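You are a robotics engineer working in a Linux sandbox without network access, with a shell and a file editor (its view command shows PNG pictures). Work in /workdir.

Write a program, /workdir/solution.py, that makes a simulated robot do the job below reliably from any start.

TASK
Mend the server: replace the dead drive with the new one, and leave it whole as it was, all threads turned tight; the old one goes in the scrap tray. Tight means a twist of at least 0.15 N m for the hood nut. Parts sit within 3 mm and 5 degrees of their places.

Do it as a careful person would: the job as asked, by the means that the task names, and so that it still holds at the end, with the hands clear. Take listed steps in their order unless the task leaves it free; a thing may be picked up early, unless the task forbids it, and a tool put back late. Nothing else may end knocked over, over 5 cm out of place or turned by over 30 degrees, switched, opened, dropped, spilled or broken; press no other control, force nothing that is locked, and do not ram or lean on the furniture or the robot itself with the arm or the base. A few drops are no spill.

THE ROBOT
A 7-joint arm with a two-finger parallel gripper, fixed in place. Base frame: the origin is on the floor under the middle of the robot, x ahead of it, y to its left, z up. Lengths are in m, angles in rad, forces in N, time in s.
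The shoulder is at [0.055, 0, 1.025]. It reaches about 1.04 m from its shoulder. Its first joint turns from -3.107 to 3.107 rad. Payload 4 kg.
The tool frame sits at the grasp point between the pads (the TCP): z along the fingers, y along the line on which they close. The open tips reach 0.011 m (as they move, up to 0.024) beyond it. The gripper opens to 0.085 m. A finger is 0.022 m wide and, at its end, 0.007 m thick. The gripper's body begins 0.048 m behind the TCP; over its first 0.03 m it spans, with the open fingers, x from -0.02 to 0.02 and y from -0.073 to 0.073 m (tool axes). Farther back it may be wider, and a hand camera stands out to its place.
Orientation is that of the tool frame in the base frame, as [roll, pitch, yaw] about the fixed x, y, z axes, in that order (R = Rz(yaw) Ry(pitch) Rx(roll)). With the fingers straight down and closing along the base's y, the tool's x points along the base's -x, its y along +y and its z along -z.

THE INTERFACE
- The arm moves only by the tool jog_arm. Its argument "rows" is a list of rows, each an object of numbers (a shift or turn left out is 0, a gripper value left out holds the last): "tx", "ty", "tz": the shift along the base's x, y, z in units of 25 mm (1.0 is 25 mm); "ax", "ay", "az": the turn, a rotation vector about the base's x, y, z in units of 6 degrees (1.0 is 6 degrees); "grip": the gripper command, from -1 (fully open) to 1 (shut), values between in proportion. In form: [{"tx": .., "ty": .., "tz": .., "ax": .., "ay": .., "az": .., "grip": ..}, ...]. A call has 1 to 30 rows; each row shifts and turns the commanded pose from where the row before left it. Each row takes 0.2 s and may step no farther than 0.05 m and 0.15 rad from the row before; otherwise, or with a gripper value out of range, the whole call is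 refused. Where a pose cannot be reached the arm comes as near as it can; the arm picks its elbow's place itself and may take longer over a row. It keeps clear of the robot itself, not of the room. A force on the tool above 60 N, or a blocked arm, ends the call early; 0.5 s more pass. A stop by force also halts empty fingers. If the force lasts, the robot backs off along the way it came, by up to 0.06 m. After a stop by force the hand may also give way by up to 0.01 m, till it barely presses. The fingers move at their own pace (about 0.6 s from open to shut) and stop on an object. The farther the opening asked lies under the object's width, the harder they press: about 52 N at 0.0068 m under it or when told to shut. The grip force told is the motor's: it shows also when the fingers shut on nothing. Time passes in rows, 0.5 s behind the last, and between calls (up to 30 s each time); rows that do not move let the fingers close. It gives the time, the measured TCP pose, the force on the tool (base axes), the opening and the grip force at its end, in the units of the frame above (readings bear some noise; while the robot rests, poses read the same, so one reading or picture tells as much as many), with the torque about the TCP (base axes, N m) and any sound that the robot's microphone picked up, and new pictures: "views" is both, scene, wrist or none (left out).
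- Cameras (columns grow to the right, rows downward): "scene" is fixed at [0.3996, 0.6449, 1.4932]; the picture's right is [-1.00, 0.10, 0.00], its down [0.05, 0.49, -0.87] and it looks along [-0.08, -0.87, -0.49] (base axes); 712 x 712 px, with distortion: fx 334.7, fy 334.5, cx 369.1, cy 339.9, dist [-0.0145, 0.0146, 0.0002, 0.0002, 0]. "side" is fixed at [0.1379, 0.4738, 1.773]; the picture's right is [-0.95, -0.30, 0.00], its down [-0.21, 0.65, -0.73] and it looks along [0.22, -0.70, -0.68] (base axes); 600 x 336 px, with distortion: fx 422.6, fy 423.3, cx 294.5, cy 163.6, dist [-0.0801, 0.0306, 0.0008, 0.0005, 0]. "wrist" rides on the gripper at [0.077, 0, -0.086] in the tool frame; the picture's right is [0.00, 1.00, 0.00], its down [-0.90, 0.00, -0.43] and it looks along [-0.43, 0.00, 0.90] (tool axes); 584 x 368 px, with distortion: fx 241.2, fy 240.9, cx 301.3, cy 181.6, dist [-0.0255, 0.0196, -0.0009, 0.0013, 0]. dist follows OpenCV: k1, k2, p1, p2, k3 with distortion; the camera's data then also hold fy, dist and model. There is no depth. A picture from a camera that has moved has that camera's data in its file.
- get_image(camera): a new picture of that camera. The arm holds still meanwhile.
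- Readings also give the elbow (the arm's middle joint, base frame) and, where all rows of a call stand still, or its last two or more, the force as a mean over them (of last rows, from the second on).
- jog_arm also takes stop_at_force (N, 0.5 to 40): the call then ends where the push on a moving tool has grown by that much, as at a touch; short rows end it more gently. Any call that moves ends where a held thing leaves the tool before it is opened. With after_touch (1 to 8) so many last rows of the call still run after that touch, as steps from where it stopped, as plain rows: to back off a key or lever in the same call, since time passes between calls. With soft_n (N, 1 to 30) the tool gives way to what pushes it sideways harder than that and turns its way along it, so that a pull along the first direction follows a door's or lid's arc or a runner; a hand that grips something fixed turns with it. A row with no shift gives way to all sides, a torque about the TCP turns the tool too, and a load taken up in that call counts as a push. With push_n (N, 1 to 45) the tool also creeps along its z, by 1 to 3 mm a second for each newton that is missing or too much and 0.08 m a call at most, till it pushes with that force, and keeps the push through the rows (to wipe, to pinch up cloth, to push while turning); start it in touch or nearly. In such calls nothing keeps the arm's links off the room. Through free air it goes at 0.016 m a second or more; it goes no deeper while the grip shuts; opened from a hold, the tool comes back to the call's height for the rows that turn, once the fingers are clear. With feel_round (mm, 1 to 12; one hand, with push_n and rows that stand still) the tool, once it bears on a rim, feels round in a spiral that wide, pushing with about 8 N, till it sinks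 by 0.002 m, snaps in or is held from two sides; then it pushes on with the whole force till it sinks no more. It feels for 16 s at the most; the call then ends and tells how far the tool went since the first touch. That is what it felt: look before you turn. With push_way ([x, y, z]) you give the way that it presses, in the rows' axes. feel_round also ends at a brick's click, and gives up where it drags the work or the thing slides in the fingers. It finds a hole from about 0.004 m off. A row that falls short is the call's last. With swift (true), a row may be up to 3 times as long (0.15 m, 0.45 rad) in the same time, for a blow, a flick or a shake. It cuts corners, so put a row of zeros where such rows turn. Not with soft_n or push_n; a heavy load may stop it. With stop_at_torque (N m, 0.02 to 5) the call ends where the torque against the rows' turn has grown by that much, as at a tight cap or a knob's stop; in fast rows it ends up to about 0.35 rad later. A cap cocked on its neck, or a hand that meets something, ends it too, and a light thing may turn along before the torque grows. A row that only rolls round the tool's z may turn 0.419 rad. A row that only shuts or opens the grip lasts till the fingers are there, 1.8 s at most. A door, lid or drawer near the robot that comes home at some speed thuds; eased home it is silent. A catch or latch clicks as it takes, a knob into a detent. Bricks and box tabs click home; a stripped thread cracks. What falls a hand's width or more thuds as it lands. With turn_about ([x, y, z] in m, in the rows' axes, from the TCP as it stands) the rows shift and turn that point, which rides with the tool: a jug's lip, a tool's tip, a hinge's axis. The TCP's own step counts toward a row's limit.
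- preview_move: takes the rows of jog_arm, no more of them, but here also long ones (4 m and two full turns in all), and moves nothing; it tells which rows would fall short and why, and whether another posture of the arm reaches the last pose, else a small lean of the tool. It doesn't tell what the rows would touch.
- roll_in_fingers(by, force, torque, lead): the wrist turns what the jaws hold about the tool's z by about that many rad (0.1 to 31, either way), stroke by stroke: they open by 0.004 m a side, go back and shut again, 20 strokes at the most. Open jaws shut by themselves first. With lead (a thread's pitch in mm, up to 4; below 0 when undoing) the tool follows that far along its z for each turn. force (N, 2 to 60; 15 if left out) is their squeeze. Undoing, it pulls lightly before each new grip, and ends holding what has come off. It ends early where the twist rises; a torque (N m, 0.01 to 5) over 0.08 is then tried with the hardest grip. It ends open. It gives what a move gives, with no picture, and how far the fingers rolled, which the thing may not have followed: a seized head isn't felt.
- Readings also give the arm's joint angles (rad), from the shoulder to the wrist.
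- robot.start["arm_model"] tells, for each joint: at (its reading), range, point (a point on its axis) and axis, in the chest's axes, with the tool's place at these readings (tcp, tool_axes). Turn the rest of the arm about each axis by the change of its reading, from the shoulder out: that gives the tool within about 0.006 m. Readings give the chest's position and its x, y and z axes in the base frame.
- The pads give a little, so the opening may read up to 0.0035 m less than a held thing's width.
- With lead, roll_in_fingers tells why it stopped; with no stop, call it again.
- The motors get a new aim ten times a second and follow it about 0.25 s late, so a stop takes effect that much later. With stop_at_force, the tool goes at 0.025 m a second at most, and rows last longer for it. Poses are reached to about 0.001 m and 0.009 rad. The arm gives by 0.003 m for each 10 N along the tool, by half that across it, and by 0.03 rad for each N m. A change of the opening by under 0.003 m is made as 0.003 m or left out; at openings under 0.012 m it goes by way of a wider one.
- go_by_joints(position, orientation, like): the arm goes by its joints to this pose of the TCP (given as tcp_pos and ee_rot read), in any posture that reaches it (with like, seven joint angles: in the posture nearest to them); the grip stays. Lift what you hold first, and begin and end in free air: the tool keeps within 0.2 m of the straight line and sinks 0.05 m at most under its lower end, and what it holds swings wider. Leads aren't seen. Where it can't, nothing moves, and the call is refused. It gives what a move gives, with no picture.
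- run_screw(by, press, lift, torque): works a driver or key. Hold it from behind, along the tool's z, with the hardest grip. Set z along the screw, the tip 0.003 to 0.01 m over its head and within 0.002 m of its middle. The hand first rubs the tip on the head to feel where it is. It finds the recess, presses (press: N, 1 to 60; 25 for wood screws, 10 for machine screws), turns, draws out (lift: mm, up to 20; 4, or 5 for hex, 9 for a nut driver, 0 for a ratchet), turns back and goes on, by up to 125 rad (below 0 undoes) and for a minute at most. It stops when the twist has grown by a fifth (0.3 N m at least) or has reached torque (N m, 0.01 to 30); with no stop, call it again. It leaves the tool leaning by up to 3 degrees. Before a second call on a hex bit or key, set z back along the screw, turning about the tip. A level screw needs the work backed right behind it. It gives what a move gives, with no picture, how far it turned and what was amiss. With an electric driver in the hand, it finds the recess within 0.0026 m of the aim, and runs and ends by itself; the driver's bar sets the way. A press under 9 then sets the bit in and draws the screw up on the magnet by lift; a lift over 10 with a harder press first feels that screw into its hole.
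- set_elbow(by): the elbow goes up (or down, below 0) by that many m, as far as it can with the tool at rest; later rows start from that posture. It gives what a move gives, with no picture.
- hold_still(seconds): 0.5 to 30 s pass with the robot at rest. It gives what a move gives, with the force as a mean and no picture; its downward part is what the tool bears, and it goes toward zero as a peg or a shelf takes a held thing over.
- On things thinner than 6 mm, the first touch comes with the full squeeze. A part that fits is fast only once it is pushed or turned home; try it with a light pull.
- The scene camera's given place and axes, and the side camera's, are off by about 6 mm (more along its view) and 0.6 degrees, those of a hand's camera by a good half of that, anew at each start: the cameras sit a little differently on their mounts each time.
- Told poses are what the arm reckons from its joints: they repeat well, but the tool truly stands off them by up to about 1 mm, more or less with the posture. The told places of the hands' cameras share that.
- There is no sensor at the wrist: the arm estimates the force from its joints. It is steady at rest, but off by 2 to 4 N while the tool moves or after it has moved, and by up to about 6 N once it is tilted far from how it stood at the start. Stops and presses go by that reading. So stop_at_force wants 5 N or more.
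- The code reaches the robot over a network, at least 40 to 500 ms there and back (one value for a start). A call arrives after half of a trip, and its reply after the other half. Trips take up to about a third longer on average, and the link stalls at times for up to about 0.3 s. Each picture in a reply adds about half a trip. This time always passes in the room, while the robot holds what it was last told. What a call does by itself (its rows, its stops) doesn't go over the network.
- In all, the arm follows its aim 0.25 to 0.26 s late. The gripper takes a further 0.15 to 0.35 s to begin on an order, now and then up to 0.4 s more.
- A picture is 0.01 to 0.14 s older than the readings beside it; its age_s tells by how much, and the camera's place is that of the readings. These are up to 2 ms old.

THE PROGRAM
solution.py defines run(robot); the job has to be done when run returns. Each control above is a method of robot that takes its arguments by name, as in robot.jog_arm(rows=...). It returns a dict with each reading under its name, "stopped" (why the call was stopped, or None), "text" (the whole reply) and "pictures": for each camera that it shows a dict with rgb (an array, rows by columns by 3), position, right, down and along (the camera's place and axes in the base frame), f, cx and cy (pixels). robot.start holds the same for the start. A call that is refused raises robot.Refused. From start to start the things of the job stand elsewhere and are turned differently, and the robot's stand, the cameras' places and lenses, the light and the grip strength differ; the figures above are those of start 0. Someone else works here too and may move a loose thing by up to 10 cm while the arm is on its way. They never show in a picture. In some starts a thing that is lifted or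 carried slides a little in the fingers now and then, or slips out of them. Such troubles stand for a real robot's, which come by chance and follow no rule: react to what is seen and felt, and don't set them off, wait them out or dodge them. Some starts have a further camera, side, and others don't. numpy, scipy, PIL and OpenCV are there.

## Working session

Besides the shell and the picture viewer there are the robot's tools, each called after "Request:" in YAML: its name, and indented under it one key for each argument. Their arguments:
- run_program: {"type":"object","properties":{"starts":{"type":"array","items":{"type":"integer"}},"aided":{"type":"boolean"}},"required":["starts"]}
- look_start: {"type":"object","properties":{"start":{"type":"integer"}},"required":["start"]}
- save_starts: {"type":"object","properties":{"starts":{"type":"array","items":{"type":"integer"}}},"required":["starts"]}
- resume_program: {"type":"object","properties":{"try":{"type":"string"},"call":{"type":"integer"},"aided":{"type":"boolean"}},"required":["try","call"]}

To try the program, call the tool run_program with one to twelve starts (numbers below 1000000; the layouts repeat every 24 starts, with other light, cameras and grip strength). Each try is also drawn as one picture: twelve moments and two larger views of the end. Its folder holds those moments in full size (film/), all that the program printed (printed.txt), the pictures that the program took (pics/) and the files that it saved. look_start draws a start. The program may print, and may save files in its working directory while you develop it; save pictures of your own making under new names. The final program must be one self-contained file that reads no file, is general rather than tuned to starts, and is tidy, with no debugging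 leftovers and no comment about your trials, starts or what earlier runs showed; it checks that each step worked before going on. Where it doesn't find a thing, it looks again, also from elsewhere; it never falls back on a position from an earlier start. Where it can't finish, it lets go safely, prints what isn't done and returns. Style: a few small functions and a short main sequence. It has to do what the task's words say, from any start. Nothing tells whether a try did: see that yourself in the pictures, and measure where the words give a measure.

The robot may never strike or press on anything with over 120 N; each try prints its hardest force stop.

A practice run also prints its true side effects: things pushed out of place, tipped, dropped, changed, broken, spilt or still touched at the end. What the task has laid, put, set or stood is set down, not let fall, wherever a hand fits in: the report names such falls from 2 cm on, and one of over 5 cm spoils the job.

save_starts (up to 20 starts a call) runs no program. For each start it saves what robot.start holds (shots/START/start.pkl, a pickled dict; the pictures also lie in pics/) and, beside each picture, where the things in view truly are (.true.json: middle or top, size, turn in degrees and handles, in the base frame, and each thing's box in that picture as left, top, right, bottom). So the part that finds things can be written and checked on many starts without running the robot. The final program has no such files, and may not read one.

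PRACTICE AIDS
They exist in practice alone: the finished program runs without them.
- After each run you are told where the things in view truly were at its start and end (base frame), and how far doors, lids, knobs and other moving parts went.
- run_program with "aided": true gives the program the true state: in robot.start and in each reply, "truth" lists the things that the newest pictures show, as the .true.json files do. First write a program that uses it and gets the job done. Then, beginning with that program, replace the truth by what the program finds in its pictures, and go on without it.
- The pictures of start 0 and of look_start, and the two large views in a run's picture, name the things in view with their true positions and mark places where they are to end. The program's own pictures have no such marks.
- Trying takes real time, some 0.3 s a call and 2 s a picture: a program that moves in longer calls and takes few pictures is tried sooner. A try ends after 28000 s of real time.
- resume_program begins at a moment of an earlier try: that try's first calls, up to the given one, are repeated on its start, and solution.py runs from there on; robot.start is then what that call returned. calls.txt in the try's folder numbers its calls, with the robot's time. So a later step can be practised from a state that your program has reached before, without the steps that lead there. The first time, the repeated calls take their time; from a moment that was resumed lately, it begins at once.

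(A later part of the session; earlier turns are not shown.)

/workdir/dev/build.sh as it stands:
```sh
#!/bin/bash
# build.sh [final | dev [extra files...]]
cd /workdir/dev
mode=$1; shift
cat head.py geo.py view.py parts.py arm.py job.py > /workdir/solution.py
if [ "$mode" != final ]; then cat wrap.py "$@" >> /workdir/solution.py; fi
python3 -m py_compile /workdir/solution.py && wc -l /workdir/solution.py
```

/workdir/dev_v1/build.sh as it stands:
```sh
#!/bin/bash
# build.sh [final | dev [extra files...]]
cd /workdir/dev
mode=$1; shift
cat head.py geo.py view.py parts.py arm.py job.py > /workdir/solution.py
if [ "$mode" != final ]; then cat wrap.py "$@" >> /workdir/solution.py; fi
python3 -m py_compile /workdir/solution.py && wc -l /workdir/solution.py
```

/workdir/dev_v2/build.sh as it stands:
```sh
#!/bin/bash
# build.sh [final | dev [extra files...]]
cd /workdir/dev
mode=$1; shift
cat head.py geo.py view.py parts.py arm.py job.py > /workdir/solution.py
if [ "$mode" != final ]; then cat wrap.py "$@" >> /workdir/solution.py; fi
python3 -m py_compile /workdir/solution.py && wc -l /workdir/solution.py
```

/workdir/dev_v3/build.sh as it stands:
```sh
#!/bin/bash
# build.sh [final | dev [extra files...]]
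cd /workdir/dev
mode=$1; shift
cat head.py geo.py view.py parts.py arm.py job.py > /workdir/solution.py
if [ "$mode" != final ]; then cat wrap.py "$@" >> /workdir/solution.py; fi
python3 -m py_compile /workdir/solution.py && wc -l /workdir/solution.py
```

```bash
cd /workdir; sed -n 420,730p dev/job.py
```

```text
NUT_GRIP, HANDLE_GRIP, DRIVE_GRIP = 0.0255, HOOD_HEIGHT + 0.0255, 0.093  # the TCP's height over the part's foot


class Job(Handler):
    """The steps of the job. Each begins by looking how things stand, so it can be taken again after a setback."""

    def __init__(self, robot):
        super().__init__(robot)
        self.home = self.bay = None
        self.drift = np.zeros(2)

    # ---- the server as a whole

    def within_reach(self, server):
        places = [(x, 0, HOOD_TOP + 0.06) for x in STUDS] + [(x, 0, HEADROOM + 0.095) for x in BAYS]
        return all(self.arm.reaches(server @ hand(place)) for place in places)

    def carry_server(self, target):
        """Take the shut server by the ends of its handle, just off the bench, to another place.

        The hand leans far, since the arm can't lift that weight with its wrist stretched out over it.
        The server swings as it hangs, so it lands a little off; the next carry allows for that drift.
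        """
        arm = self.arm
        self.take(SERVER, self.server, hand((0, -0.01, HOOD_TOP + 0.0245), np.pi / 2, 0.9), HANDLE_LENGTH)
        way = shifted(target, *-self.drift) @ np.linalg.inv(level((*arm.held[:2, 3], self.bench), yaw_of(arm.held)))
        try:
            arm.move(shifted(arm.aim, z=0.015), 0.002)
            arm.glide(way @ arm.aim, 0.002, 25)
        finally:
            if arm.part:
                arm.move(shifted(arm.aim, z=-0.018), 0.001)
                self.let_go()
        self.server = target
        self.find_server()
        self.drift += self.server[:2, 3] - target[:2, 3]

    def bring_server_near(self):
        self.find_server()
        if self.within_reach(self.server):
            return
        self.home = self.server if self.home is None else self.home
        self.map_bench()
        self.map.mark(self.server, SERVER_SHAPE, bare=True, margin=0.015)
        spots = self.map.spots(self.server, SERVER_SHAPE, SERVER.room)
        target = next((spot for spot in spots if self.within_reach(spot @ frame((0, 0.012, 0)))), None)
        if target is None:
            raise Setback("there is no room for the server within reach")
        self.carry_server(target)
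        if not self.within_reach(self.server):
            raise Setback("the server is still out of reach")

    def put_server_back(self):
        self.find_server()
        for _ in range(3):
            if self.home is None or apart(self.server, self.home) < 0.0025:
                return
            self.carry_server(self.home)
        if apart(self.server, self.home) > 0.01:
            raise Setback("the server isn't back in its place")

    # ---- the nuts

    def over_stud(self, stud):
        """Line the fingers up over a stud. Gives the grip of a nut that is home there."""
        if not self.arm.part:
            self.arm.open(2 * NUT_RADIUS + PLAY)
        grip = hand((stud, 0, HOOD_TOP + NUT_GRIP), np.pi / 2)
        self.server = self.line_up(SERVER, self.server, grip, 0.035)
        return self.server @ grip

    def nut_height(self, stud):
        """How high a nut stands over the hood on this stud; None if there is none."""
        view, seat = self.arm.look(), self.server @ frame((stud, 0, HOOD_TOP))
        beside = np.vstack([edge((-0.01, y, 0), (0.01, y, 0)) for y in (-0.027, 0.017)])
        on_nut, on_hood = (np.median(view.read(view.grey, apply(seat, points[:, :3])))
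                           for points in (circle(0.008, NUT_HEIGHT / 2), beside))
        if on_nut > 0.53 * on_hood:
            return None
        nut, _ = best(fit_edges([view], nut_edges, shifted(seat, z=z), (0.001, 0.0003, 0.003, 0, 0, 0), (4, 3, 2))
                      for z in (0, 0.003, 0.006, 0.009))
        return nut[2, 3] - seat[2, 3]

    def turn_nut(self, place, **roll):
        """Roll the nut between the fingers, which are first set straight at this place over its stud."""
        self.arm.move(hand(place, yaw_of(self.arm.aim)))
        stopped = self.arm.do("roll_in_fingers", **roll)
        if "on nothing" in stopped:
            self.arm.open(2 * NUT_RADIUS + PLAY)
            raise Setback("the nut has left its stud")
        return stopped

    def unscrew(self, grip, way_up):
        """Turn the nut between the fingers off its stud, and lift it away."""
        place = grip[:3, 3]
        for _ in range(7):
            if "come off" in self.turn_nut(place, by=-12.0, lead=-NUT_PITCH, force=25):
                self.arm.grasp(NUT, self.arm.tool @ np.linalg.inv(hand((0, 0, NUT_GRIP))) @ way_up, 2 * NUT_RADIUS)
                return self.lift(HEADROOM, 8)
            place = (*place[:2], self.arm.tool[2, 3])
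        raise Setback("the nut doesn't come off")

    def park_nut(self, side):
        """Put the held nut before a corner of the server, and leave room for the hood."""
        self.map.mark(self.free_spot(self.server, HOOD_SHAPE, HOOD.room), HOOD_SHAPE)
        self.park(self.server @ frame((2 * side, -0.12, 0)))

    def take_nut_off(self, stud):
        self.map_bench()
        self.find_server()
        grip = self.over_stud(stud)
        if self.nut_height(stud) is not None:
            self.arm.glide(grip, 0.003, 8)
            self.unscrew(grip, np.eye(4))
        elif (nut := self.nut_on_hood()) is not None:
            self.fetch(NUT, nut)
        else:
            return
        self.park_nut(stud)

    def put_nut_on(self, stud):
        self.map_bench()
        self.find_server()
        grip = start = self.over_stud(stud)
        if self.nut_height(stud) is None:
            self.fetch(NUT, self.find_nut())
            self.lift(0.02)
            grip = self.over_stud(stud)
            self.seat(level(apply(self.server, (stud, 0, HOOD_TOP + 0.005)), yaw_of(grip @ self.arm.load)), 0.03, 0.0025)
            self.arm.part, start = None, self.arm.tool
        else:
            self.arm.glide(grip, 0.003, 8)
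        for torque in [0.25] * 6 + [0.18] * 2:
            if "torque asked" in self.turn_nut(start[:3, 3], by=12.0, lead=NUT_PITCH, force=15, torque=torque):
                break
            start = grip
        else:
            self.unscrew(grip, NUT_FLIPPED)
            raise Setback("the nut doesn't get tight, as if it were upside down")
        self.over_stud(stud)
        height = self.nut_height(stud)
        if height is None or height > 0.0035:
            raise Setback("the nut isn't down on the hood")

    # ---- the hood

    def stands_at(self, pose, height):
        return tilt_of(pose) < 0.03 and abs(pose[2, 3] - self.bench - height) < 0.005

    def take_hood(self, hood):
        self.take(HOOD, hood, self.handier((0, 0, HANDLE_GRIP), hood, self.server), HANDLE_WIDTH)

    def take_hood_off(self):
        self.map_bench()
        hood = self.find_hood()
        if not self.stands_at(hood, 0):
            self.take_hood(hood)
            self.lift(HEADROOM, 12)
            self.park(self.server)

    def put_hood_on(self):
        if self.stands_at(self.find_hood(), CASE_HEIGHT):
            return
        self.find_case()
        self.server = self.line_up(CASE, self.server, self.handier((0, 0, CASE_HEIGHT + HANDLE_GRIP), self.server), 0.04)
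        self.take_hood(self.find_hood())
        self.lift(0.02)
        self.seat(shifted(self.server, z=CASE_HEIGHT), HEADROOM - CASE_HEIGHT, 0.002)
        self.let_go()
        if not self.stands_at(self.find_hood(), CASE_HEIGHT):
            raise Setback("the hood isn't on the case")

    # ---- the drives

    def over_bay(self, bay):
        """Line the open fingers up over a bay. Gives the pose of a drive that is home there, and its grip."""
        grip = self.handier((0, 0, DRIVE_GRIP), self.server)
        self.server = self.line_up(CASE, self.server, shifted(grip, x=bay, z=BAY_FLOOR), 0.06)
        return self.server @ frame((bay, 0, BAY_FLOOR)), grip

    def dead_bay(self):
        """The bay in which a drive's shoulders are red."""
        self.find_case()
        view = self.arm.look()
        shoulders = np.array(list(product((-0.003, 0, 0.003), (-0.031, -0.027, 0.027, 0.031), [BAY_FLOOR + DRIVE_BODY])))
        shares = [view.read(is_red(view), apply(self.server, shoulders + (x, 0, 0))).sum() / len(shoulders) for x in BAYS]
        if max(shares) < 0.3:
            raise Setback("no dead drive is to be seen")
        return BAYS[np.argmax(shares)]

    def unplug(self):
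        """Pull the held drive off its plug. With its elbow lower the arm pulls harder."""
        start = self.arm.aim
        for _ in range(3):
            self.arm.move(shifted(start, z=0.03), 0.001)
            if self.arm.tool[2, 3] > start[2, 3] + 0.015:
                return
            self.arm.move(start)
            self.arm.do("set_elbow", by=-0.08)
        self.let_go()
        raise Setback("the drive doesn't come off its plug")

    def lay_in(self, tray):
        """Lay the held drive flat: set its foot down at a slant, then let it swing down between the pads."""
        arm = self.arm
        quarter = min(range(4), key=lambda each: abs(wrap(yaw_of(tray) + each * np.pi / 2 - arm.bearing(tray))))
        foot = tray @ level((0, 0, TRAY_FLOOR + DRIVE_THICKNESS / 2), quarter * np.pi / 2) @ frame((0.055, 0, 0))

        def tool(slant, lean):
            return foot @ hand((-DRIVE_GRIP * np.sin(slant), 0, DRIVE_GRIP * np.cos(slant)), 0, lean)

        view = self.look_from(shifted(tool(0.9, 0.9), z=HEADROOM))
        floor = view.read(is_orange(view), apply(tray, 0.85 * lattice(TRAY_SHAPE, (9, 9, 1))))
        if floor.sum() < 0.75 * len(floor):
            raise Setback("the tray is no longer where it was seen")
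        self.go(shifted(tool(0.9, 0.9), z=0.02))
        if not arm.touch(0.035):
            raise Setback("the tray's floor was not felt")
        for slant in np.linspace(1.0, 1.4, 5):
            if arm.move(tool(slant, 0.9 - 0.7 * (slant - 0.9)), 0.002, stop_at_force=20):
                break
        self.let_go()

    def is_scrapped(self, tray):
        middle = apply(np.linalg.inv(tray) @ self.find_drive(DEAD_DRIVE), (0, 0, DRIVE_HEIGHT / 2))
        return (np.abs(middle[:2]) < TRAY_SHAPE[:, :2].max(axis=0) - 0.015).all()

    def scrap_dead_drive(self):
        self.map_bench()
        tray = self.find_tray()
        if self.bay is None:
            bay = self.dead_bay()
            drive, grip = self.over_bay(bay)
            self.arm.glide(drive @ grip, 0.003, 8)
            self.arm.grasp(DEAD_DRIVE, drive, DRIVE_WIDTH)
            self.bay = bay
        elif self.is_scrapped(tray):
            return
        else:
            self.fetch(DEAD_DRIVE, self.places[DEAD_DRIVE.name])
        self.unplug()
        self.lift(HEADROOM)
        self.lay_in(tray)
        if not self.is_scrapped(tray):
            raise Setback("the dead drive isn't in the tray")

    def fit_new_drive(self):
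        self.map_bench()
        self.find_case()
        home, grip = self.over_bay(self.bay)
        drive = self.find_drive(NEW_DRIVE)
        if apart(drive, home) > 0.008 or tilt_of(drive) > 0.3:
            self.fetch(NEW_DRIVE, drive)
            self.lift(0.04)
            self.seat(home, HEADROOM - BAY_FLOOR, 0.006)
            drive = self.arm.held
            self.let_go()
        self.press_home(home @ shifted(grip, z=DRIVE_HEIGHT + tip_reach(0) - DRIVE_GRIP), drive[2, 3] - home[2, 3])

    def press_home(self, tool, over):
        """Press on the tab of a drive that stands `over` its place with the shut finger tips, till its plug snaps."""
        arm, start = self.arm, shifted(tool, z=over + 0.02)
        self.go(start)
        arm.open(0)
        arm.touch(over + 0.028)
        while "snap" not in arm.sounds and arm.aim[2, 3] > tool[2, 3] - 0.04 and arm.reading["ft_force"][2] < 50:
            arm.move(shifted(arm.aim, z=-0.003))
        arm.move(start)
        if "snap" not in arm.sounds:
            raise Setback("the new drive didn't snap in")


def attempt(job, step, tries=6):
    """Take a step, again after a setback. Gives the last setback if it can't be done."""
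    for _ in range(tries):
        try:
            return step()
        except Setback as setback:
            last = setback
        with suppress(Setback):
            job.free_hand()
    return last


def run(robot):
    job = Job(robot)
    steps = [("find the server", job.survey),
             ("feel the bench", job.feel_bench),
             ("check the hand's camera", job.calibrate),
             ("bring the server within reach", job.bring_server_near),
             ("take the first nut off", lambda: job.take_nut_off(STUDS[0])),
             ("take the second nut off", lambda: job.take_nut_off(STUDS[1])),
             ("take the hood off", job.take_hood_off),
             ("put the dead drive in the scrap tray", job.scrap_dead_drive),
             ("plug the new drive in", job.fit_new_drive),
             ("put the hood on", job.put_hood_on),
             ("screw the first nut tight", lambda: job.put_nut_on(STUDS[0])),
             ("screw the second nut tight", lambda: job.put_nut_on(STUDS[1])),
             ("put the server back in its place", job.put_server_back)]
    for count, (name, step) in enumerate(steps):
        setback = attempt(job, step)
        if setback:
            print(f"Could not {name}: {setback}. Not done: {', '.join(name for name, _ in steps[count:])}.")
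            return
    print("The server is mended.")
```

```bash
cd /workdir; cat dev/arm.py; cat dev/parts.py
```

```text
# ---------------------------------------------------------------- the arm

OPEN, PLAY = 0.085, 0.016
DOWN = frame(turn=(np.pi, 0, 0))


class Setback(Exception):
    """A step went wrong; it may be tried again."""


class OutOfReach(Setback):
    """The arm can't get there."""


def hand(xyz, heading=0.0, lean=0.0):
    """A tool pose: fingers down, the camera toward `heading`, the fingers leaning that way by `lean`."""
    return level(xyz, heading) @ frame(turn=(0, -lean, 0)) @ DOWN


def hand_pieces(gap):
    """Points throughout each piece of the gripper, its camera and the wrist, in the tool frame."""
    camera, wrist = box(0.03, 0.045, -0.115, -0.07) + (0.07, 0, 0), box(0.04, 0.04, -0.34, -0.08)
    fingers = [(piece[:, None] + piece).reshape(-1, 3) / 2 for piece in finger_pieces(gap)]
    return fingers + [lattice(camera, (4, 7, 2)), lattice(wrist, (5, 5, 14))]


def backed(tool, by):
    return tool @ frame((0, 0, -by))


def step_between(a, b):
    """The shift and the turn, in the base's axes, from one pose to another."""
    return np.concatenate([b[:3, 3] - a[:3, 3], turn_of(b[:3, :3] @ a[:3, :3].T)])


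def stepped(pose, step):
    return frame(pose[:3, 3] + step[:3], step[3:]) @ frame(turn=turn_of(pose))


def steps_along(poses):
    return [step_between(a, b) for a, b in zip(poses, poses[1:])]


def rows_of(steps):
    units = np.repeat([0.025, np.radians(6)], 3)
    return [dict(zip(("tx", "ty", "tz", "ax", "ay", "az"), (step / units).tolist())) for step in steps]


class Arm:
    """Moves in whole poses, and keeps track of the pose that it aims at and of what the fingers hold."""

    def __init__(self, robot):
        self.robot, self.reading = robot, robot.start
        model = robot.start["arm_model"]
        joints = np.array(model["point"])
        self.shoulder = np.array([*joints[0, :2], joints[1, 2]]) + robot.start["chest position"]
        self.span = np.linalg.norm(np.diff(joints[[1, 3, 5]], axis=0), axis=1).sum() - 0.014
        self.wrist = np.linalg.norm(model["tcp"] - joints[5])
        self.eye = apply(np.linalg.inv(self.tool), robot.start["pictures"]["wrist"]["position"])
        self.aim, self.mount, self.sounds = self.tool, np.eye(4), ""
        self.part = self.load = self.width = None

    @property
    def tool(self):
        return frame(self.reading["tcp_pos"], Rotation.from_euler("xyz", self.reading["ee_rot"]).as_rotvec())

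    @property
    def gap(self):
        return self.reading["finger_gap"]

    @property
    def pinching(self):
        return self.gap > 0.005 and self.reading["grip_force"] > 10

    def do(self, control, **arguments):
        try:
            self.reading = getattr(self.robot, control)(**arguments)
        except self.robot.Refused as refusal:
            raise Setback(str(refusal))
        self.sounds += str(self.reading.get("heard", ""))
        if self.reading["stopped"] or control in ("roll_in_fingers", "set_elbow"):
            self.aim = self.tool
        if self.part and (self.gap < self.width - 0.005 or "left the tool" in self.reading["text"]):
            part, self.part = self.part, None
            raise Setback(f"the {part.name} slipped out of the fingers")
        return self.reading["stopped"] or ""

    def look(self, past_load=True):
        held = [apply(self.load, self.part.shape)] if past_load and self.part else []
        picture = self.robot.get_image(camera="wrist")["pictures"]["wrist"]
        return View(picture, self.mount, self.tool, self.gap, held)

    def reaches(self, tool):
        return np.linalg.norm(backed(tool, self.wrist)[:3, 3] - self.shoulder) <= self.span

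    def bearing(self, pose):
        x, y = pose[:2, 3] - self.shoulder[:2]
        return np.arctan2(y, x)

    def polar(self, tool, spin_near=0.0):
        """A tool pose as seen from the shoulder: bearing, radius, height, two tilts and the wrist's spin."""
        bearing = self.bearing(tool)
        turned = level((0, 0, 0), -bearing) @ tool @ DOWN
        tilt = np.cross((0, 0, 1), turned[:3, 2]) / np.sinc(tilt_of(turned) / np.pi)
        spin = spin_near + wrap(yaw_of(frame(turn=-tilt) @ turned) - spin_near)
        return np.array([bearing, np.linalg.norm(tool[:2, 3] - self.shoulder[:2]), tool[2, 3], *tilt[:2], spin])

    def unpolar(self, values):
        bearing, radius, z, tilt_x, tilt_y, spin = values
        tilted = level((*self.shoulder[:2], z), bearing) @ frame((radius, 0, 0), (tilt_x, tilt_y, 0))
        return tilted @ frame(turn=(0, 0, spin)) @ DOWN

    def spin(self, tool):
        return abs(self.polar(tool)[5])

    def in_reach(self, values, change):
        """The pose of these polar values, changed bit by bit till the arm reaches it."""
        for count in range(100):
            tool = self.unpolar(values + count * np.array(change))
            if self.reaches(tool):
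                return tool
        raise OutOfReach("a place is too far off")

    def leaned(self, tool):
        return self.in_reach(self.polar(tool), (0, -0.0005, 0, 0, -0.01, 0))

    def jog(self, steps, **options):
        """Run the steps, a row each. Gives why they were stopped, if they were."""
        for first in range(0, len(steps), 30):
            for step in steps[first:first + 30]:
                self.aim = stepped(self.aim, step)
            stopped = self.do("jog_arm", rows=rows_of(steps[first:first + 30]), **options)
            if stopped:
                return stopped
        miss = step_between(self.aim, self.tool)
        if np.linalg.norm(miss[:3]) < 0.002 and np.linalg.norm(miss[3:]) < 0.02:
            self.aim = stepped(self.aim, 0.25 * miss)
        return ""

    def move(self, target, pace=0.005, **options):
        start, step = self.aim, step_between(self.aim, target)
        count = int(max(np.linalg.norm(step[:3]) / pace, np.linalg.norm(step[3:]) / 0.06)) + 1
        stopped = self.jog([step / count] * count, **options)
        if stopped and "row's line" in self.reading["text"]:
            gone = step_between(start, self.tool)[:3] @ step[:3] / max(step[:3] @ step[:3], 1e-12)
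            self.aim = stepped(start, gone * step)
        return stopped

    def glide(self, target, pace=0.005, force=12):
        """Go straight to the target, feeling for anything in the way."""
        for _ in range(2):
            if not self.move(target, pace, stop_at_force=force):
                return
        raise Setback("something is in the way")

    def touch(self, depth, force=6, pace=0.002):
        """Go down by `depth` at most. Tells whether something was met."""
        return bool(self.move(shifted(self.aim, z=-depth), pace, stop_at_force=force))

    def path(self, corners):
        """Poses from the tool's own through corners that are given as polar values."""
        pace, poses = (0.016 if self.part else 0.028), [self.aim]
        for a, b in zip(corners, corners[1:]):
            change = np.abs(b - a)
            length = np.linalg.norm([change[0] * max(a[1], b[1]), change[1], change[2]])
            count = int(np.ceil(max(length, change[[0, 3, 4, 5]].sum() / 3.2) / pace))
            for share in np.arange(1, count + 1) / max(count, 1):
                poses.append(self.in_reach(a + (b - a) * share ** 2 * (3 - 2 * share), (0, -0.002, 0, 0, 0, 0)))
        return poses

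    def passable(self, poses):
        some = [poses[i] for i in np.unique(np.linspace(0, len(poses) - 1, 31).round().astype(int))]
        return len(some) < 2 or "every row" in self.robot.preview_move(rows=rows_of(steps_along(some)))["text"]

    def travel(self, target, height):
        """Go up to `height`, round the shoulder, and down to the target; by a wider way if the robot's mast is near."""
        start, end = self.polar(self.aim, self.reading["joint angles"][6]), self.polar(target)
        floor = np.array([-np.inf, -np.inf, height, -np.inf, -np.inf, -np.inf])
        wide = np.array([end[0], 0.6, height + 0.11, 0, 0, end[5]])
        for by_way_of in ([], [wide]):
            poses = self.path([start, np.maximum(start, floor), *by_way_of, np.maximum(end, floor)])
            if self.passable(poses + self.path([np.maximum(end, floor), end])[1:]):
                break
        else:
            raise OutOfReach("the arm can't get to a place")
        stopped = self.jog(steps_along(poses))
        if stopped:
            raise (OutOfReach if "robot's body" in stopped else Setback)("the arm was stopped on its way")
        if end[2] < height:
            self.glide(target)

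    def open(self, gap):
        self.part, gap = None, min(gap, OPEN)
        if abs(self.gap - gap) > 0.003:
            self.do("jog_arm", rows=[{"grip": 1 - 2 * gap / OPEN}])

    def grasp(self, part, pose, width):
        """Shut the fingers on the part at `pose`, which is `width` wide there and comes to lie midway between them."""
        self.do("jog_arm", rows=[{"grip": 1.0}])
        self.do("hold_still", seconds=0.5)
        if abs(self.gap - width) > 0.004:
            self.open(max(width, self.gap) + PLAY)
            raise Setback(f"the fingers missed the {part.name}")
        self.part, self.load, self.width, self.sounds = part, np.linalg.inv(self.tool) @ pose, width, ""
        self.load[1, 3] = 0

    @property
    def held(self):
        """The held part's pose."""
        return self.tool @ self.load

    def placing(self, pose):
        """The tool pose that puts the held part at `pose`."""
        return pose @ np.linalg.inv(self.load)

    def depth(self, tool):
        """How far the hand, or what it holds, reaches below the TCP in this pose."""
        points = hand_pieces(0) + ([apply(self.load, self.part.shape)] if self.part else [])
        return tool[2, 3] - apply(tool, np.vstack(points))[:, 2].min()


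# ---------------------------------------------------------------- the parts
# Each part's frame lies in the middle of its foot. The server's x runs along the row of bays.

CASE_HEIGHT, HOOD_HEIGHT, POST_TOP = 0.083, 0.049, 0.129
HANDLE_LENGTH, HANDLE_WIDTH, HANDLE_HEIGHT = 0.044, 0.014, 0.018
HOOD_TOP = CASE_HEIGHT + HOOD_HEIGHT
STUDS = (-0.064, 0.064)
BAYS, BAY_FLOOR = (-0.036, -0.012, 0.012, 0.036), 0.012
NUT_RADIUS, NUT_HEIGHT, NUT_PITCH = 0.0107, 0.013, 0.8
DRIVE_THICKNESS, DRIVE_WIDTH, DRIVE_BODY, DRIVE_HEIGHT = 0.015, 0.072, 0.1, 0.115
TRAY_FLOOR, TRAY_HEIGHT = 0.004, 0.034

SERVER_SHAPE = box(0.08, 0.05, 0, HOOD_TOP)
CASE_SOLIDS = [box(0.08, 0.05, 0, CASE_HEIGHT), box(0.044, 0.036, 0, BAY_FLOOR + DRIVE_HEIGHT),
               *(box(0.005, 0.005, 0, HOOD_TOP + 0.01) + (x, 0, 0) for x in STUDS)]
HOOD_SHAPE = box(0.081, 0.051, 0, HOOD_HEIGHT)
HOOD_SOLIDS = [HOOD_SHAPE, box(HANDLE_LENGTH / 2, HANDLE_WIDTH / 2, 0, HOOD_HEIGHT + HANDLE_HEIGHT)]
DRIVE_SHAPE, DRIVE_NECK = box(0.008, 0.037, 0, DRIVE_HEIGHT), np.array([0, 0, 0.07])
TRAY_SHAPE = box(0.085, 0.075, 0, TRAY_HEIGHT)

# A nut is a knurled wheel on a narrower collar.
NUT_RIMS = [circle(NUT_RADIUS, z, count=48) for z in (0.0035, NUT_HEIGHT - 0.0004)]
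NUT_SHAPE = np.vstack(NUT_RIMS + [circle(0.0074, 0)])[:, :3]
NUT_ON_SIDE, NUT_FLIPPED = resting(NUT_SHAPE, (0, np.pi / 2, 0)), resting(NUT_SHAPE, (0, np.pi, 0))

# The flat faces of a drive: those of its coloured body and tab, and those of its bare disk and its labels.
DRIVE_BLOCK = box(0.0075, 0.036, 0, DRIVE_BODY)
DRIVE_COLOURED = np.vstack([sides(DRIVE_BLOCK), sides(box(0.006, 0.018, DRIVE_BODY, DRIVE_HEIGHT))[:5]])
DRIVE_PLAIN = np.vstack([sides(box(0.0075, 0.033, 0, 0.067))[[0, 1, 5]], sides(box(0.0075, 0.025, 0.0755, 0.092))[:2],
                         sides(box(0.0075, 0.027, 0.011, 0.062))[:2], sides(box(0.0041, 0.0155, 0, DRIVE_HEIGHT))[4:5]])


def server_edges(eye):
    return rectangle(0.08, 0.05, HOOD_TOP)


def hood_edges(eye):
    return rectangle(0.08, 0.05, HOOD_HEIGHT)


def case_edges(eye):
    """The labels on the drives' tabs, the two posts and the rim."""
    return np.vstack([rectangle(0.0041, 0.0155, BAY_FLOOR + DRIVE_HEIGHT, x, 0.002) for x in BAYS]
                     + [circle(0.0057, POST_TOP, x, 24) for x in STUDS]
                     + [rectangle(0.0765, 0.0465, CASE_HEIGHT, step=0.005)])


def nut_outline(eye):
    return silhouette(NUT_SHAPE, eye, 0.0013)


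def nut_edges(eye):
    """The wheel's nearer rim, and what shows of the other."""
    far, near = NUT_RIMS if eye[2] > 0 else NUT_RIMS[::-1]
    return np.vstack([near, far[far[:, :2] @ eye[:2] > NUT_RADIUS ** 2]])


def drive_edges(eye):
    borders = [edge(face[i - 1], face[i], 0.002) for face in DRIVE_PLAIN[facing(DRIVE_PLAIN, eye) > 0.25]
               for i in range(4)]
    return np.vstack(borders + [silhouette(DRIVE_BLOCK, eye, 0.004)])


def paint_drive(view, pose):
    """The mask that a drive's colour makes in a picture."""
    mask, eye = np.zeros_like(view.clear), view.eye_in(pose)
    for faces, value in ((DRIVE_COLOURED, 1), (DRIVE_PLAIN, 0)):
        for pixels in view.project(apply(pose, faces))[facing(faces, eye) > 0]:
            cv2.fillConvexPoly(mask, np.int32(pixels * 16), value, shift=4)
    return mask & view.clear


# room: what a part needs round it on the bench. holds: headings in which the hand can take it, with its width there.
# necks: how high over its foot the hand takes it when it comes straight from the top, and when it leans.
Part = namedtuple("Part", "name shape edges room holds necks", defaults=[None] * 4)
DRIVE_HOLDS = [(quarter * np.pi / 2, (DRIVE_WIDTH, DRIVE_THICKNESS)[quarter % 2]) for quarter in range(4)]
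SERVER = Part("server", SERVER_SHAPE, server_edges, 0.012)
CASE = Part("open case", SERVER_SHAPE, case_edges)
HOOD = Part("hood", HOOD_SHAPE, hood_edges, 0.035)
NUT = Part("nut", NUT_SHAPE, nut_edges, 0.045, [(turn, 2 * NUT_RADIUS) for turn in ROUND], (0.0067, 0.0067))
DEAD_DRIVE = Part("dead drive", DRIVE_SHAPE, drive_edges, 0.04, DRIVE_HOLDS, (0.083, 0.064))
NEW_DRIVE = DEAD_DRIVE._replace(name="new drive")
TRAY = Part("scrap tray", TRAY_SHAPE)


def is_orange(view):
    return (view.tint[..., 0] < -0.3) & (view.tint[..., 1] > 0.3) & (view.smooth[..., 0] > 90)


def is_red(view):
    return (view.tint[..., 0] < -0.4) & (view.tint[..., 1] < 0.25) & (view.smooth[..., 0] > 50)


def is_blue(view):
    return (view.tint[..., 1] < -0.3) & (view.smooth[..., 2] > 50)


def is_green(view, bench_tint):
    tint = view.tint - bench_tint
    return ndimage.binary_opening((tint[..., 0] > 0.05) & (tint[..., 1] > 0.075), np.ones((2, 2)))


def is_bench(view, bench_tint):
    return np.linalg.norm(cv2.blur(view.tint, (3, 3)) - bench_tint, axis=2) < 0.08


def tint_round(view, pose, radii):
    """The commonest tint on rings round a pose."""
    tints = view.read(view.tint, apply(pose, np.vstack([circle(radius, 0, count=100)[:, :3] for radius in radii])))
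    if not len(tints):
        return np.zeros(2)
    alike = np.linalg.norm(tints[:, None] - tints, axis=2) < 0.04
    return tints[alike[alike.sum(axis=1).argmax()]].mean(axis=0)


def spot_hoods(view, z, z_spread=0.0):
    """Hoods with their foot near height z: a dark handle amid the right outline."""
    for patch in dark_patches(view, z + HOOD_HEIGHT, 0.04):
        handle, length, width = footprint(view, patch, z + HOOD_HEIGHT + 0.7 * HANDLE_HEIGHT)
        if 0.03 < length < 0.065 and 0.008 < width < 0.032:
            guess = level((*handle[:2, 3], z), yaw_of(handle))
            pose, share = fit_edges([view], hood_edges, guess, (0.01, 0.01, z_spread, 0, 0, 0.2))
            if apart(pose, guess) < 0.012:
                yield pose, share


def spot_servers(view):
    """Hoods at any height that stand out from a coloured ground, as their likenesses on the leaflet don't."""
    for hood, share in chain(*(spot_hoods(view, z, 0.03) for z in np.arange(0.62, 0.95, 0.025))):
        ground = tint_round(view, hood, (0.12, 0.15, 0.2))
        if share > 0.7 and np.linalg.norm(ground - tint_round(view, shifted(hood, z=HOOD_HEIGHT), (0.035,))) > 0.08:
            yield hood, share


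def spot_cases(view, z):
    """Open cases that stand at height z, by the blue of the good drives."""
    for patch in blobs(is_blue(view), 60, 4)[:3]:
        bar = footprint(view, patch, z + BAY_FLOOR + DRIVE_BODY)[0]
        guesses = [level((*bar[:2, 3], z), yaw_of(bar) + turn) @ frame((x, 0, 0))
                   for turn in (0, np.pi / 2) for x in np.arange(-0.048, 0.05, 0.006)]
        rough, _ = best(fit_edges([view], case_edges, guess, (0.01, 0.01, 0, 0, 0, 0.2), reaches=(8, 5, 3, 2))
                        for guess in guesses)
        yield fit_edges([view], case_edges, rough, (0.005, 0.005, 0, 0, 0, 0.1), reaches=(3, 2, 2))


def spot_trays(view, z):
    for patch in blobs(is_orange(view), 400, 2)[:3]:
        rim, *size = footprint(view, patch, z + TRAY_HEIGHT)
        yield shifted(rim, z=-TRAY_HEIGHT), 1 - 8 * np.abs(size - np.ptp(TRAY_SHAPE[:, :2], axis=0)).sum()


def spot_colour(view, mask, z):
    """Patches of a drive's colour near height z, each with how much of a drive it might be."""
    for patch in blobs(mask, 40, view.span(0.035, z))[:4]:
        pose, length, _ = footprint(view, patch, z)
        if 0.04 < length < 0.2:
            yield pose, len(patch) / view.span(0.025, z) ** 2


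def shows_hole(view, place):
    """Whether the middle is dark, as it is in a nut that lies flat at this place."""
    middle, around = (view.sample(view.grey, view.project(apply(place, points))) for points in
                      (lattice(box(0.002, 0.002, NUT_HEIGHT, NUT_HEIGHT), (5, 5, 1)), circle(0.006, NUT_HEIGHT)[:, :3]))
    return middle.min() < 0.8 * np.percentile(around, 25)


def spot_flat_nuts(view, z, where):
    """Nuts that lie flat at height z, at places that `where` allows."""
    def edges(eye):
        return np.vstack([nut_edges(eye), circle(0.0028, NUT_HEIGHT, count=12)])

    guesses = [frame((x, y, z)) for x, y, _ in rings(view, z + NUT_HEIGHT, NUT_RADIUS)]
    for guess in [guess for guess in guesses[:40] if where(guess)][:6]:
        nut, share = best(fit_edges([view], edges, shifted(guess, x, y), (0.002, 0.002, 0, 0, 0, 0), (3, 2, 2))
                          for x, y in product((0, -0.004, 0.004), repeat=2))
        yield nut, share if shows_hole(view, nut) else 0.6 * share


def spot_fallen_nuts(view, z, where):
    """Nuts that lie on their side at height z, at places that `where` allows."""
    for patch in dark_patches(view, z, 0.04):
        middle, length, width = footprint(view, patch, z + NUT_RADIUS)
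        place = frame((*middle[:2, 3], z))
        if 0.016 < length < 0.034 and width > 0.008 and where(place):
            nut, share = best(fit_edges([view], nut_outline, place @ frame(turn=(0, 0, turn)) @ NUT_ON_SIDE,
                                        (0.003, 0.003, 0, 0, 0, 0.3), (4, 3, 2, 2), place) for turn in ROUND)
            mask = view.covered(apply(nut, NUT_SHAPE))
            common = mask[patch[:, 1], patch[:, 0]].sum()
            share = (share + common / (mask.sum() + len(patch) - common)) / 2
            yield nut, 0.6 * share if shows_hole(view, place) else share


def spot_nuts(view, z, where):
    return chain(spot_flat_nuts(view, z, where), spot_fallen_nuts(view, z, where))
```

```bash
cd /workdir; cat dev/geo.py dev/view.py | head -345
```

```text
from collections import namedtuple
from contextlib import suppress
from itertools import chain, islice, product

import cv2
import numpy as np
from scipy import ndimage
from scipy.optimize import minimize
from scipy.signal import fftconvolve
from scipy.spatial.transform import Rotation

# ---------------------------------------------------------------- geometry

ROUND = np.arange(12) * np.pi / 6


def frame(xyz=(0, 0, 0), turn=(0, 0, 0)):
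    """A 4x4 pose from a place and a rotation vector."""
    pose = np.eye(4)
    pose[:3, :3] = Rotation.from_rotvec(turn).as_matrix()
    pose[:3, 3] = xyz
    return pose


def level(xyz, yaw):
    return frame(xyz, (0, 0, yaw))


def shifted(pose, x=0.0, y=0.0, z=0.0):
    """The pose moved along the base's axes."""
    return frame((x, y, z)) @ pose


def apply(pose, points):
    return np.asarray(points, float) @ pose[:3, :3].T + pose[:3, 3]


def yaw_of(pose):
    return np.arctan2(pose[1, 0], pose[0, 0])


def turn_of(matrix):
    return Rotation.from_matrix(matrix[:3, :3]).as_rotvec()


def tilt_of(pose):
    return np.arccos(np.clip(pose[2, 2], -1, 1))


def wrap(angle, period=2 * np.pi):
    return (angle + period / 2) % period - period / 2


def apart(a, b):
    """The level distance between two poses."""
    return np.linalg.norm(a[:2, 3] - b[:2, 3])


def box(half_x, half_y, low, high):
    return np.array([(x, y, z) for x in (-half_x, half_x) for y in (-half_y, half_y) for z in (low, high)])


def sides(corners):
    """A box's sides toward -x, +x, -y, +y, +z and -z, each with its corners anticlockwise from outside."""
    return corners[np.array([(0, 1, 3, 2), (4, 6, 7, 5), (0, 4, 5, 1), (2, 3, 7, 6), (1, 5, 7, 3), (0, 2, 6, 4)])]


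def facing(panels, eye):
    """How squarely each flat panel faces `eye`: a cosine."""
    normals, rays = np.cross(panels[:, 1] - panels[:, 0], panels[:, 2] - panels[:, 1]), eye - panels.mean(axis=1)
    return (normals * rays).sum(axis=1) / np.linalg.norm(normals, axis=1) / np.linalg.norm(rays, axis=1)


def lattice(shape, counts=(3, 3, 3)):
    """A grid of points through the box round a shape."""
    return np.array(list(product(*map(np.linspace, shape.min(axis=0), shape.max(axis=0), counts))))


def resting(shape, turn):
    """The pose in which a shape that is turned so lies on the ground, round the origin."""
    points = apply(frame(turn=turn), shape)
    middle = (points.min(axis=0) + points.max(axis=0)) / 2
    return frame((-middle[0], -middle[1], -points[:, 2].min()), turn)


def depth_in(shape, pose, points):
    """How deep points lie in the box round a shape; below zero outside it."""
    local = apply(np.linalg.inv(pose), points)
    return np.minimum(local - shape.min(axis=0), shape.max(axis=0) - local).min(axis=-1)


def edge(a, b, step=0.003):
    """Points along a straight edge, each with the edge's direction."""
    a, b = np.array(a, float), np.array(b, float)
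    length = np.linalg.norm(b - a)
    count = max(1, int(length / step))
    shares = 0.05 + 0.9 * (np.arange(count)[:, None] + 0.5) / count
    return np.hstack([a + shares * (b - a), np.tile((b - a) / length, (count, 1))])


def rectangle(half_x, half_y, z, x=0.0, step=0.003):
    corners = [(x + i * half_x, j * half_y, z) for i, j in ((-1, -1), (1, -1), (1, 1), (-1, 1))]
    return np.vstack([edge(corners[i - 1], corners[i], step) for i in range(4)])


def circle(radius, z, x=0.0, count=32):
    angles = np.linspace(0, 2 * np.pi, count, endpoint=False)
    cos, sin = np.cos(angles), np.sin(angles)
    return np.column_stack([x + radius * cos, radius * sin, np.full(count, z), -sin, cos, 0 * cos])


def silhouette(shape, eye, step):
    """The edges that bound a convex shape as seen from `eye`."""
    rays = (shape - eye) @ np.linalg.svd([shape.mean(axis=0) - eye])[2].T
    hull = shape[cv2.convexHull(np.float32(rays[:, 1:] / rays[:, :1]), returnPoints=False)[:, 0]]
    return np.vstack([edge(hull[i - 1], hull[i], step) for i in range(len(hull))])


def tip_reach(gap):
    """How far the finger tips stand beyond the TCP at this opening."""
    return 0.024 - 0.057 * (1 - np.sqrt(1 - (gap / 0.114 - 0.1) ** 2))


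# ---------------------------------------------------------------- pictures


class View:
    """One picture with its camera. `mount` corrects the camera's told pose, in the camera's axes."""

    def __init__(self, picture, mount=np.eye(4), tool=None, gap=None, held=()):
        self.rgb = picture["rgb"].astype(np.float32)
        self.told = np.eye(4)
        self.told[:3] = np.column_stack([picture[key] for key in ("right", "down", "along", "position")])
        self.mount, self.tool = mount, tool
        self.lens = np.array([[picture["f"], 0, picture["cx"]],
                              [0, picture.get("fy", picture["f"]), picture["cy"]], [0, 0, 1]])
        self.dist = np.array(picture.get("dist", np.zeros(5)), float)
        self.smooth = cv2.GaussianBlur(self.rgb, (0, 0), 0.8)
        self.grey, log = self.smooth.mean(axis=2), np.log(self.smooth + 8)
        self.tint = np.dstack([log[..., 1] - log[..., 0], log[..., 1] - log[..., 2]])
        self.clear = np.ones(self.rgb.shape[:2], np.uint8)
        if tool is not None:
            for piece in finger_pieces(gap) + list(held):
                self.clear &= 1 - self.covered(apply(tool, piece))

    @property
    def camera(self):
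        return self.told @ self.mount

    def project(self, points, mount=None):
        camera = self.camera if mount is None else self.told @ mount
        local = (np.asarray(points) - camera[:3, 3]) @ camera[:3, :3]
        x, y = np.clip(local[..., :2] / np.maximum(local[..., 2:], 1e-3), -3, 3).T
        k1, k2, p1, p2 = self.dist[:4]
        square = np.minimum(x * x + y * y, 3.0)
        scale = 1 + k1 * square + k2 * square ** 2
        u = x * scale + 2 * p1 * x * y + p2 * (square + 2 * x * x)
        v = y * scale + 2 * p2 * x * y + p1 * (square + 2 * y * y)
        return np.stack([u.T, v.T], -1) * self.lens[[0, 1], [0, 1]] + self.lens[:2, 2]

    def eye_in(self, pose):
        return apply(np.linalg.inv(pose), self.camera[:3, 3])

    def span(self, length, z):
        """How many pixels a length covers at height z under the camera."""
        return int(length * self.lens[0, 0] / max(self.camera[2, 3] - z, 0.05))

    def covered(self, shape):
        """The mask that a convex shape covers."""
        outline = cv2.convexHull(self.project(shape).round().astype(np.int32))
        return cv2.fillConvexPoly(np.zeros_like(self.clear), outline, 1)

    def on_plane(self, pixels, z):
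        """Where the pixels' rays meet the level plane at height z."""
        flat = cv2.undistortPoints(np.asarray(pixels, float).reshape(-1, 1, 2), self.lens, self.dist)[:, 0]
        rays = np.column_stack([flat, np.ones(len(flat))]) @ self.camera[:3, :3].T
        eye = self.camera[:3, 3]
        return eye + rays * ((z - eye[2]) / np.minimum(rays[:, 2:], -1e-3))

    def sample(self, image, pixels, order=cv2.INTER_LINEAR):
        """The image's values at an array of pixels; zero outside the picture."""
        grid = pixels.reshape(-1, pixels.shape[-2], 2).astype(np.float32)
        values = cv2.remap(image, grid, None, order, borderMode=cv2.BORDER_CONSTANT)
        return values.reshape(pixels.shape[:-1] + image.shape[2:])

    def sees(self, pixels):
        return self.sample(self.clear, pixels, cv2.INTER_NEAREST) > 0

    def read(self, image, points):
        """The image's values at those of the points that are in sight."""
        pixels = self.project(points)
        return self.sample(np.float32(image), pixels)[self.sees(pixels)]


def finger_pieces(gap):
    """Convex pieces of the gripper, in the tool frame."""
    tip, pieces = tip_reach(gap), [box(0.017, 0.04, -0.06, -0.047)]
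    for side in (-1, 1):
        pad = box(0.0125, 0.006, tip - 0.04, tip + 0.001) + (0, side * (gap / 2 + 0.005), 0)
        joint = box(0.015, 0.016, tip - 0.05, tip - 0.037) + (0, side * (gap / 2 + 0.015), 0)
        knuckle = box(0.015, 0.03, -0.08, -0.06) + (0, side * (0.035 + gap / 8), 0)
        pieces += [pad, np.vstack([joint, knuckle])]
    return pieces


def find_edges(view, model, pose, reach):
    """For the model's points: the picture's edge within `reach` pixels, its normal, and its weight."""
    points = apply(pose, model[:, :3])
    pixels = view.project(points)
    along = view.project(points + 1e-4 * model[:, 3:] @ pose[:3, :3].T) - pixels
    normal = along[:, ::-1] * (1, -1) / (np.linalg.norm(along, axis=1, keepdims=True) + 1e-12)
    steps = np.arange(-reach - 1, reach + 1.01, 0.5)
    line = pixels[:, None] + steps[:, None] * normal[:, None]
    colours = view.sample(view.smooth, line, cv2.INTER_CUBIC)
    slope = np.linalg.norm(colours[:, 2:] - colours[:, :-2], axis=2)
    before, here, after = slope[:, :-2], slope[:, 1:-1], slope[:, 2:]
    peaks = (here >= before) & (here > after) & (here > 4)
    merit = peaks * np.sqrt(here) * np.exp(-(steps[2:-2] / reach) ** 2)
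    at = np.arange(len(model)), merit.argmax(axis=1)
    offset = steps[2:-2][at[1]] + 0.25 * (before - after)[at] / np.minimum((before - 2 * here + after)[at], -1e-6)
    visible = view.sees(line[:, [0, len(steps) // 2, -1]]).all(axis=1)
    weight = visible * peaks[at] * np.minimum(here[at] / 15, 1)
    return pixels + (offset * peaks[at])[:, None] * normal, normal, weight, visible


def fit_edges(views, edges, pose, spread, reaches=(8, 5, 3, 2, 2), pivot=None, mount_spread=np.zeros(6)):
    """Lay a part's edges on those in the pictures. `edges` gives those that show from a point in its frame.

    `spread` tells how far the pose may give, as three shifts and three turns in its own axes or those of `pivot`;
    `mount_spread` tells the same of the camera's mount. Gives the pose and the share of edges that agree.
    """
    pivot, mount = pose if pivot is None else pivot, views[0].mount
    start, models = np.linalg.inv(pivot) @ pose, [edges(view.eye_in(pose)) for view in views]
    scale = np.concatenate([spread, mount_spread])
    free, values = np.flatnonzero(scale), np.zeros(12)

    def poses(values):
        change = values * scale
        return pivot @ frame(change[:3], change[3:6]) @ start, mount @ frame(change[6:9], change[9:])

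    def misses(values):
        pose, mount = poses(values)
        return np.concatenate([((view.project(apply(pose, model[:, :3]), mount) - target) * normal).sum(axis=1)
                               for view, model, (target, normal, _, _) in zip(views, models, found)])

    for reach in reaches:
        found = [find_edges(view, model, pose, reach) for view, model in zip(views, models)]
        strength = np.concatenate([each[2] for each in found])
        miss = misses(values)
        slopes = np.column_stack([(misses(values + 0.01 * np.eye(12)[i]) - miss) / 0.01 for i in free])
        step = np.zeros(len(free))
        for width in (1.0, 0.6, 0.4, 0.3, 0.25, 0.25):
            weight = strength / (1 + ((miss + slopes @ step) / (width * reach)) ** 2) ** 2
            step = -np.linalg.solve(slopes.T @ (weight[:, None] * slopes) + np.eye(len(free)),
                                    slopes.T @ (weight * miss) + values[free])
        values[free] += step
        pose, fitted = poses(values)
        for view in views:
            view.mount = fitted
    visible = np.concatenate([each[3] for each in found])
    agreeing = (np.abs(misses(values)) < 1.0) & (strength > 0)
    ways = np.abs(np.vstack(models)[:, 3:]).argmax(axis=1)
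    shares = [agreeing[ways == way].sum() / max(visible[ways == way].sum(), 0.3 * (ways == way).sum())
              for way in range(3) if (ways == way).mean() > 0.2]
    return pose, min(shares)


def blobs(mask, least=12, gap=0):
    """The pixels of each patch of a mask, largest first; pieces up to `gap` pixels apart count as one."""
    labels = ndimage.label(ndimage.maximum_filter(mask, gap + 1))[0] * mask
    patches = [np.argwhere(labels[part] == i + 1)[:, ::-1] + (part[1].start, part[0].start)
               for i, part in enumerate(ndimage.find_objects(labels))]
    return sorted((patch for patch in patches if len(patch) >= least), key=len, reverse=True)


def dark_patches(view, z, width):
    """Patches darker than their surroundings, up to `width` wide at height z."""
    size = view.span(width, z) | 1
    around = cv2.morphologyEx(view.grey, cv2.MORPH_CLOSE, cv2.getStructuringElement(cv2.MORPH_ELLIPSE, (size, size)))
    return [patch for share in (0.55, 0.75) for patch in blobs((view.grey < share * around) & (view.clear > 0))]


def rings(view, z, radius, cell=0.0015):
    """The middles of level circles of this radius at height z, the clearest first."""
    x, y = np.mgrid[-0.4:0.4:cell, -0.4:0.4:cell]
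    points = view.on_plane([view.lens[:2, 2]], z)[0] + np.dstack([x, y, 0 * x])
    pixels = view.project(points)
    along_x, along_y = np.gradient(np.log(view.sample(view.smooth, pixels) + 8), axis=(0, 1))
    slopes = ((along_x + 1j * along_y) ** 2).sum(axis=2) * view.sees(pixels)
    spokes = np.add.outer(np.arange(-10, 11), 1j * np.arange(-10, 11))
    ring = np.exp(-(np.abs(spokes) - radius / cell) ** 2 - 2j * np.angle(spokes))
    score = fftconvolve(slopes / (np.abs(slopes) + 0.002), ring / np.abs(ring).sum(), "same").real
    peaks = (score == ndimage.maximum_filter(score, 9)) & (score > 0.5)
    return points[peaks][np.argsort(-score[peaks])]


def footprint(view, patch, z):
    """The pose, length and width of the rectangle round a patch that lies at height z."""
    middle, (a, b), degrees = cv2.minAreaRect(view.on_plane(patch, z)[:, :2].astype(np.float32))
    return level((*middle, z), np.radians(degrees + 90 * (b > a))), max(a, b), min(a, b)


def crossing(views, masks):
    """The point where the rays through the middles of masks come nearest to each other."""
    across, eyes = [], [view.camera[:3, 3] for view in views]
    for view, mask, eye in zip(views, masks, eyes):
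        moments = cv2.moments(mask, True)
        middle = np.array([moments["m10"], moments["m01"]]) / max(moments["m00"], 1)
        ray = view.on_plane([middle], eye[2] - 1)[0] - eye
        across.append(np.eye(3) - np.outer(ray, ray) / (ray @ ray))
    return np.linalg.lstsq(sum(across), sum(each @ eye for each, eye in zip(across, eyes)), rcond=None)[0]


def match_masks(views, masks, paint, middle):
    """The pose, however turned, in which a part's painted picture covers the masks best, and how well it does."""
    def overlap(pose):
        pairs = [(paint(view, pose), mask) for view, mask in zip(views, masks)]
        return sum(cv2.countNonZero(a & b) for a, b in pairs) / sum(cv2.countNonZero(a | b) + 1 for a, b in pairs)

    def centred(tilt, yaw, spin):
        pose = level(target, yaw) @ frame(turn=(0, tilt, 0)) @ level(-middle, spin)
        return shifted(pose, *(target - crossing(views, [paint(view, pose) for view in views])))

    def refined(start, size):
        def posed(values):
            return start @ frame(middle + values[:3] / 25, values[3:]) @ frame(-middle)

        fit = minimize(lambda values: -overlap(posed(values)), np.zeros(6), method="Nelder-Mead",
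                       options={"initial_simplex": size * np.eye(7, 6, -1), "xatol": 0.005, "fatol": 0.002})
        return posed(fit.x), -fit.fun

    target, step = crossing(views, masks), np.pi / 6
    starts = [centred(tilt, yaw, spin) for tilt in np.arange(7) * step for spin in np.arange(6) * step
              for yaw in np.arange(0, 2 * np.pi, step / max(np.sin(tilt), 0.01))]
    pose, _ = best(refined(start, 0.2) for start in sorted(starts, key=overlap)[-8:])
    return refined(pose, 0.08)


def best(fits):
    return max(fits, key=lambda fit: fit[1], default=(None, 0))
```

```bash
cd /workdir; cat dev/x_inj.py; cat dev/l.sh dev/at.sh dev/tl.sh; ls runs | tail -15; ls runs/024_start52
```

```text
def MAIN(robot):
    rng = np.random.default_rng(int(abs(robot.start["tcp_pos"][0]) * 1e4) + SEED)
    SLIPS[("nut", int(rng.integers(1, 5)))] = rng.uniform(0.04, 0.25)
    if rng.random() < 0.5:
        SLIPS[("dead drive", 1)] = rng.uniform(0.04, 0.33)
    else:
        SLIPS[("new drive", 1)] = rng.uniform(0.04, 0.33)
    if rng.random() < 0.4:
        SLIPS[("hood", int(rng.integers(1, 3)))] = rng.uniform(0.06, 0.25)
    _run(robot)


SEED = 1
#!/bin/bash
# l.sh run_start from_pattern [lines] [cols]
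f=/workdir/runs/${1/_/_start}/log.txt
awk -v p="$2" 'index($0,p){on=1} on' $f | sed -E 's/^ +//; s/ M\[[^]]*\]//; s/ q7 [-0-9.]+//; s/stop_at_force/saf/; s/the commanded pose (is now the measured one|now lies.*got)//; s/: the force on the tool changed by as much as was asked//; s/, /,/g' | head -${3:-40} | cut -c1-${4:-200}
#!/bin/bash
# at.sh run_start from to [cols]  : log lines between two call numbers
awk -v a="$2" -v b="$3" '{ if (match($0,/^ *#[0-9]+/)) { n=substr($0,RSTART,RLENGTH); gsub(/[ #]/,"",n); n+=0 } if (n>=a && n<=b) print }' /workdir/runs/${1/_/_start}/log.txt | sed -E 's/^ +//; s/ M\[[^]]*\]//; s/ q7 [-0-9.]+//; s/stop_at_force/saf/; s/the commanded pose (is now the measured one|now lies.*got)//; s/: the force on the tool changed by as much as was asked//; s/, /,/g; s/jog_arm //; s/ camera=wrist//' | cut -c1-${4:-200}
#!/bin/bash
# tl.sh run_start lines [cols]
tail -${2:-20} /workdir/runs/${1/_/_start}/log.txt | sed -E 's/^ +//; s/ M\[[^]]*\]//; s/ q7 [-0-9.]+//; s/stop_at_force/saf/; s/the commanded pose (is now the measured one|now lies.*got)//; s/: the force on the tool changed by as much as was asked//; s/, /,/g' | cut -c1-${3:-200}
023_start38
023_start39
023_start45
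024_start48
024_start49
024_start50
024_start51
024_start52
024_start53
024_start54
024_start55
024_start56
024_start57
024_start58
024_start59
calls.txt
film
film.png
log.txt
pics
printed.txt
rec.pkl
solution.py
```

```bash
cd /workdir; dev/build.sh final; grep -c SLIPS solution.py
```

```text
1482 /workdir/solution.py
0
```

Request:
run_program:
  starts: [70]

```text
start 70: the program ran to its end; ended at 1664 s after 550 calls; force stops 0; side effects: none; picture: runs/025_start70/film.png
truly, at the start (base frame, m): server case middle [0.499, -0.495, 0.811], turned -145.0 degrees; server hood middle [0.499, -0.495, 0.856], turned -145.0 degrees; new drive middle [0.325, -0.598, 0.801], turned -134.0 degrees; hood nut middle [0.551, -0.458, 0.878], turned -145.0 degrees; hood nut middle [0.447, -0.532, 0.878], turned -145.0 degrees; scrap tray top [0.646, -0.283, 0.744], turned -134.0 degrees; spare drive tray middle [0.325, -0.598, 0.752], turned -134.0 degrees
truly, at the end (base frame, m): server case middle [0.499, -0.492, 0.811], turned -145.0 degrees; server hood middle [0.498, -0.493, 0.856], turned -145.0 degrees; new drive middle [0.489, -0.499, 0.81], turned -145.0 degrees; hood nut middle [0.551, -0.456, 0.878], turned -34.0 degrees; hood nut middle [0.446, -0.529, 0.878], turned -159.0 degrees; dead drive middle [0.64, -0.275, 0.751], turned -49.0 degrees; scrap tray top [0.646, -0.283, 0.744], turned -134.0 degrees; spare drive tray middle [0.324, -0.598, 0.752], turned -134.0 degrees; server leaflet middle [0.607, -0.709, 0.873], turned -127.0 degrees; scrap tray middle [0.646, -0.283, 0.757], turned -134.0 degrees
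The server is mended.
```

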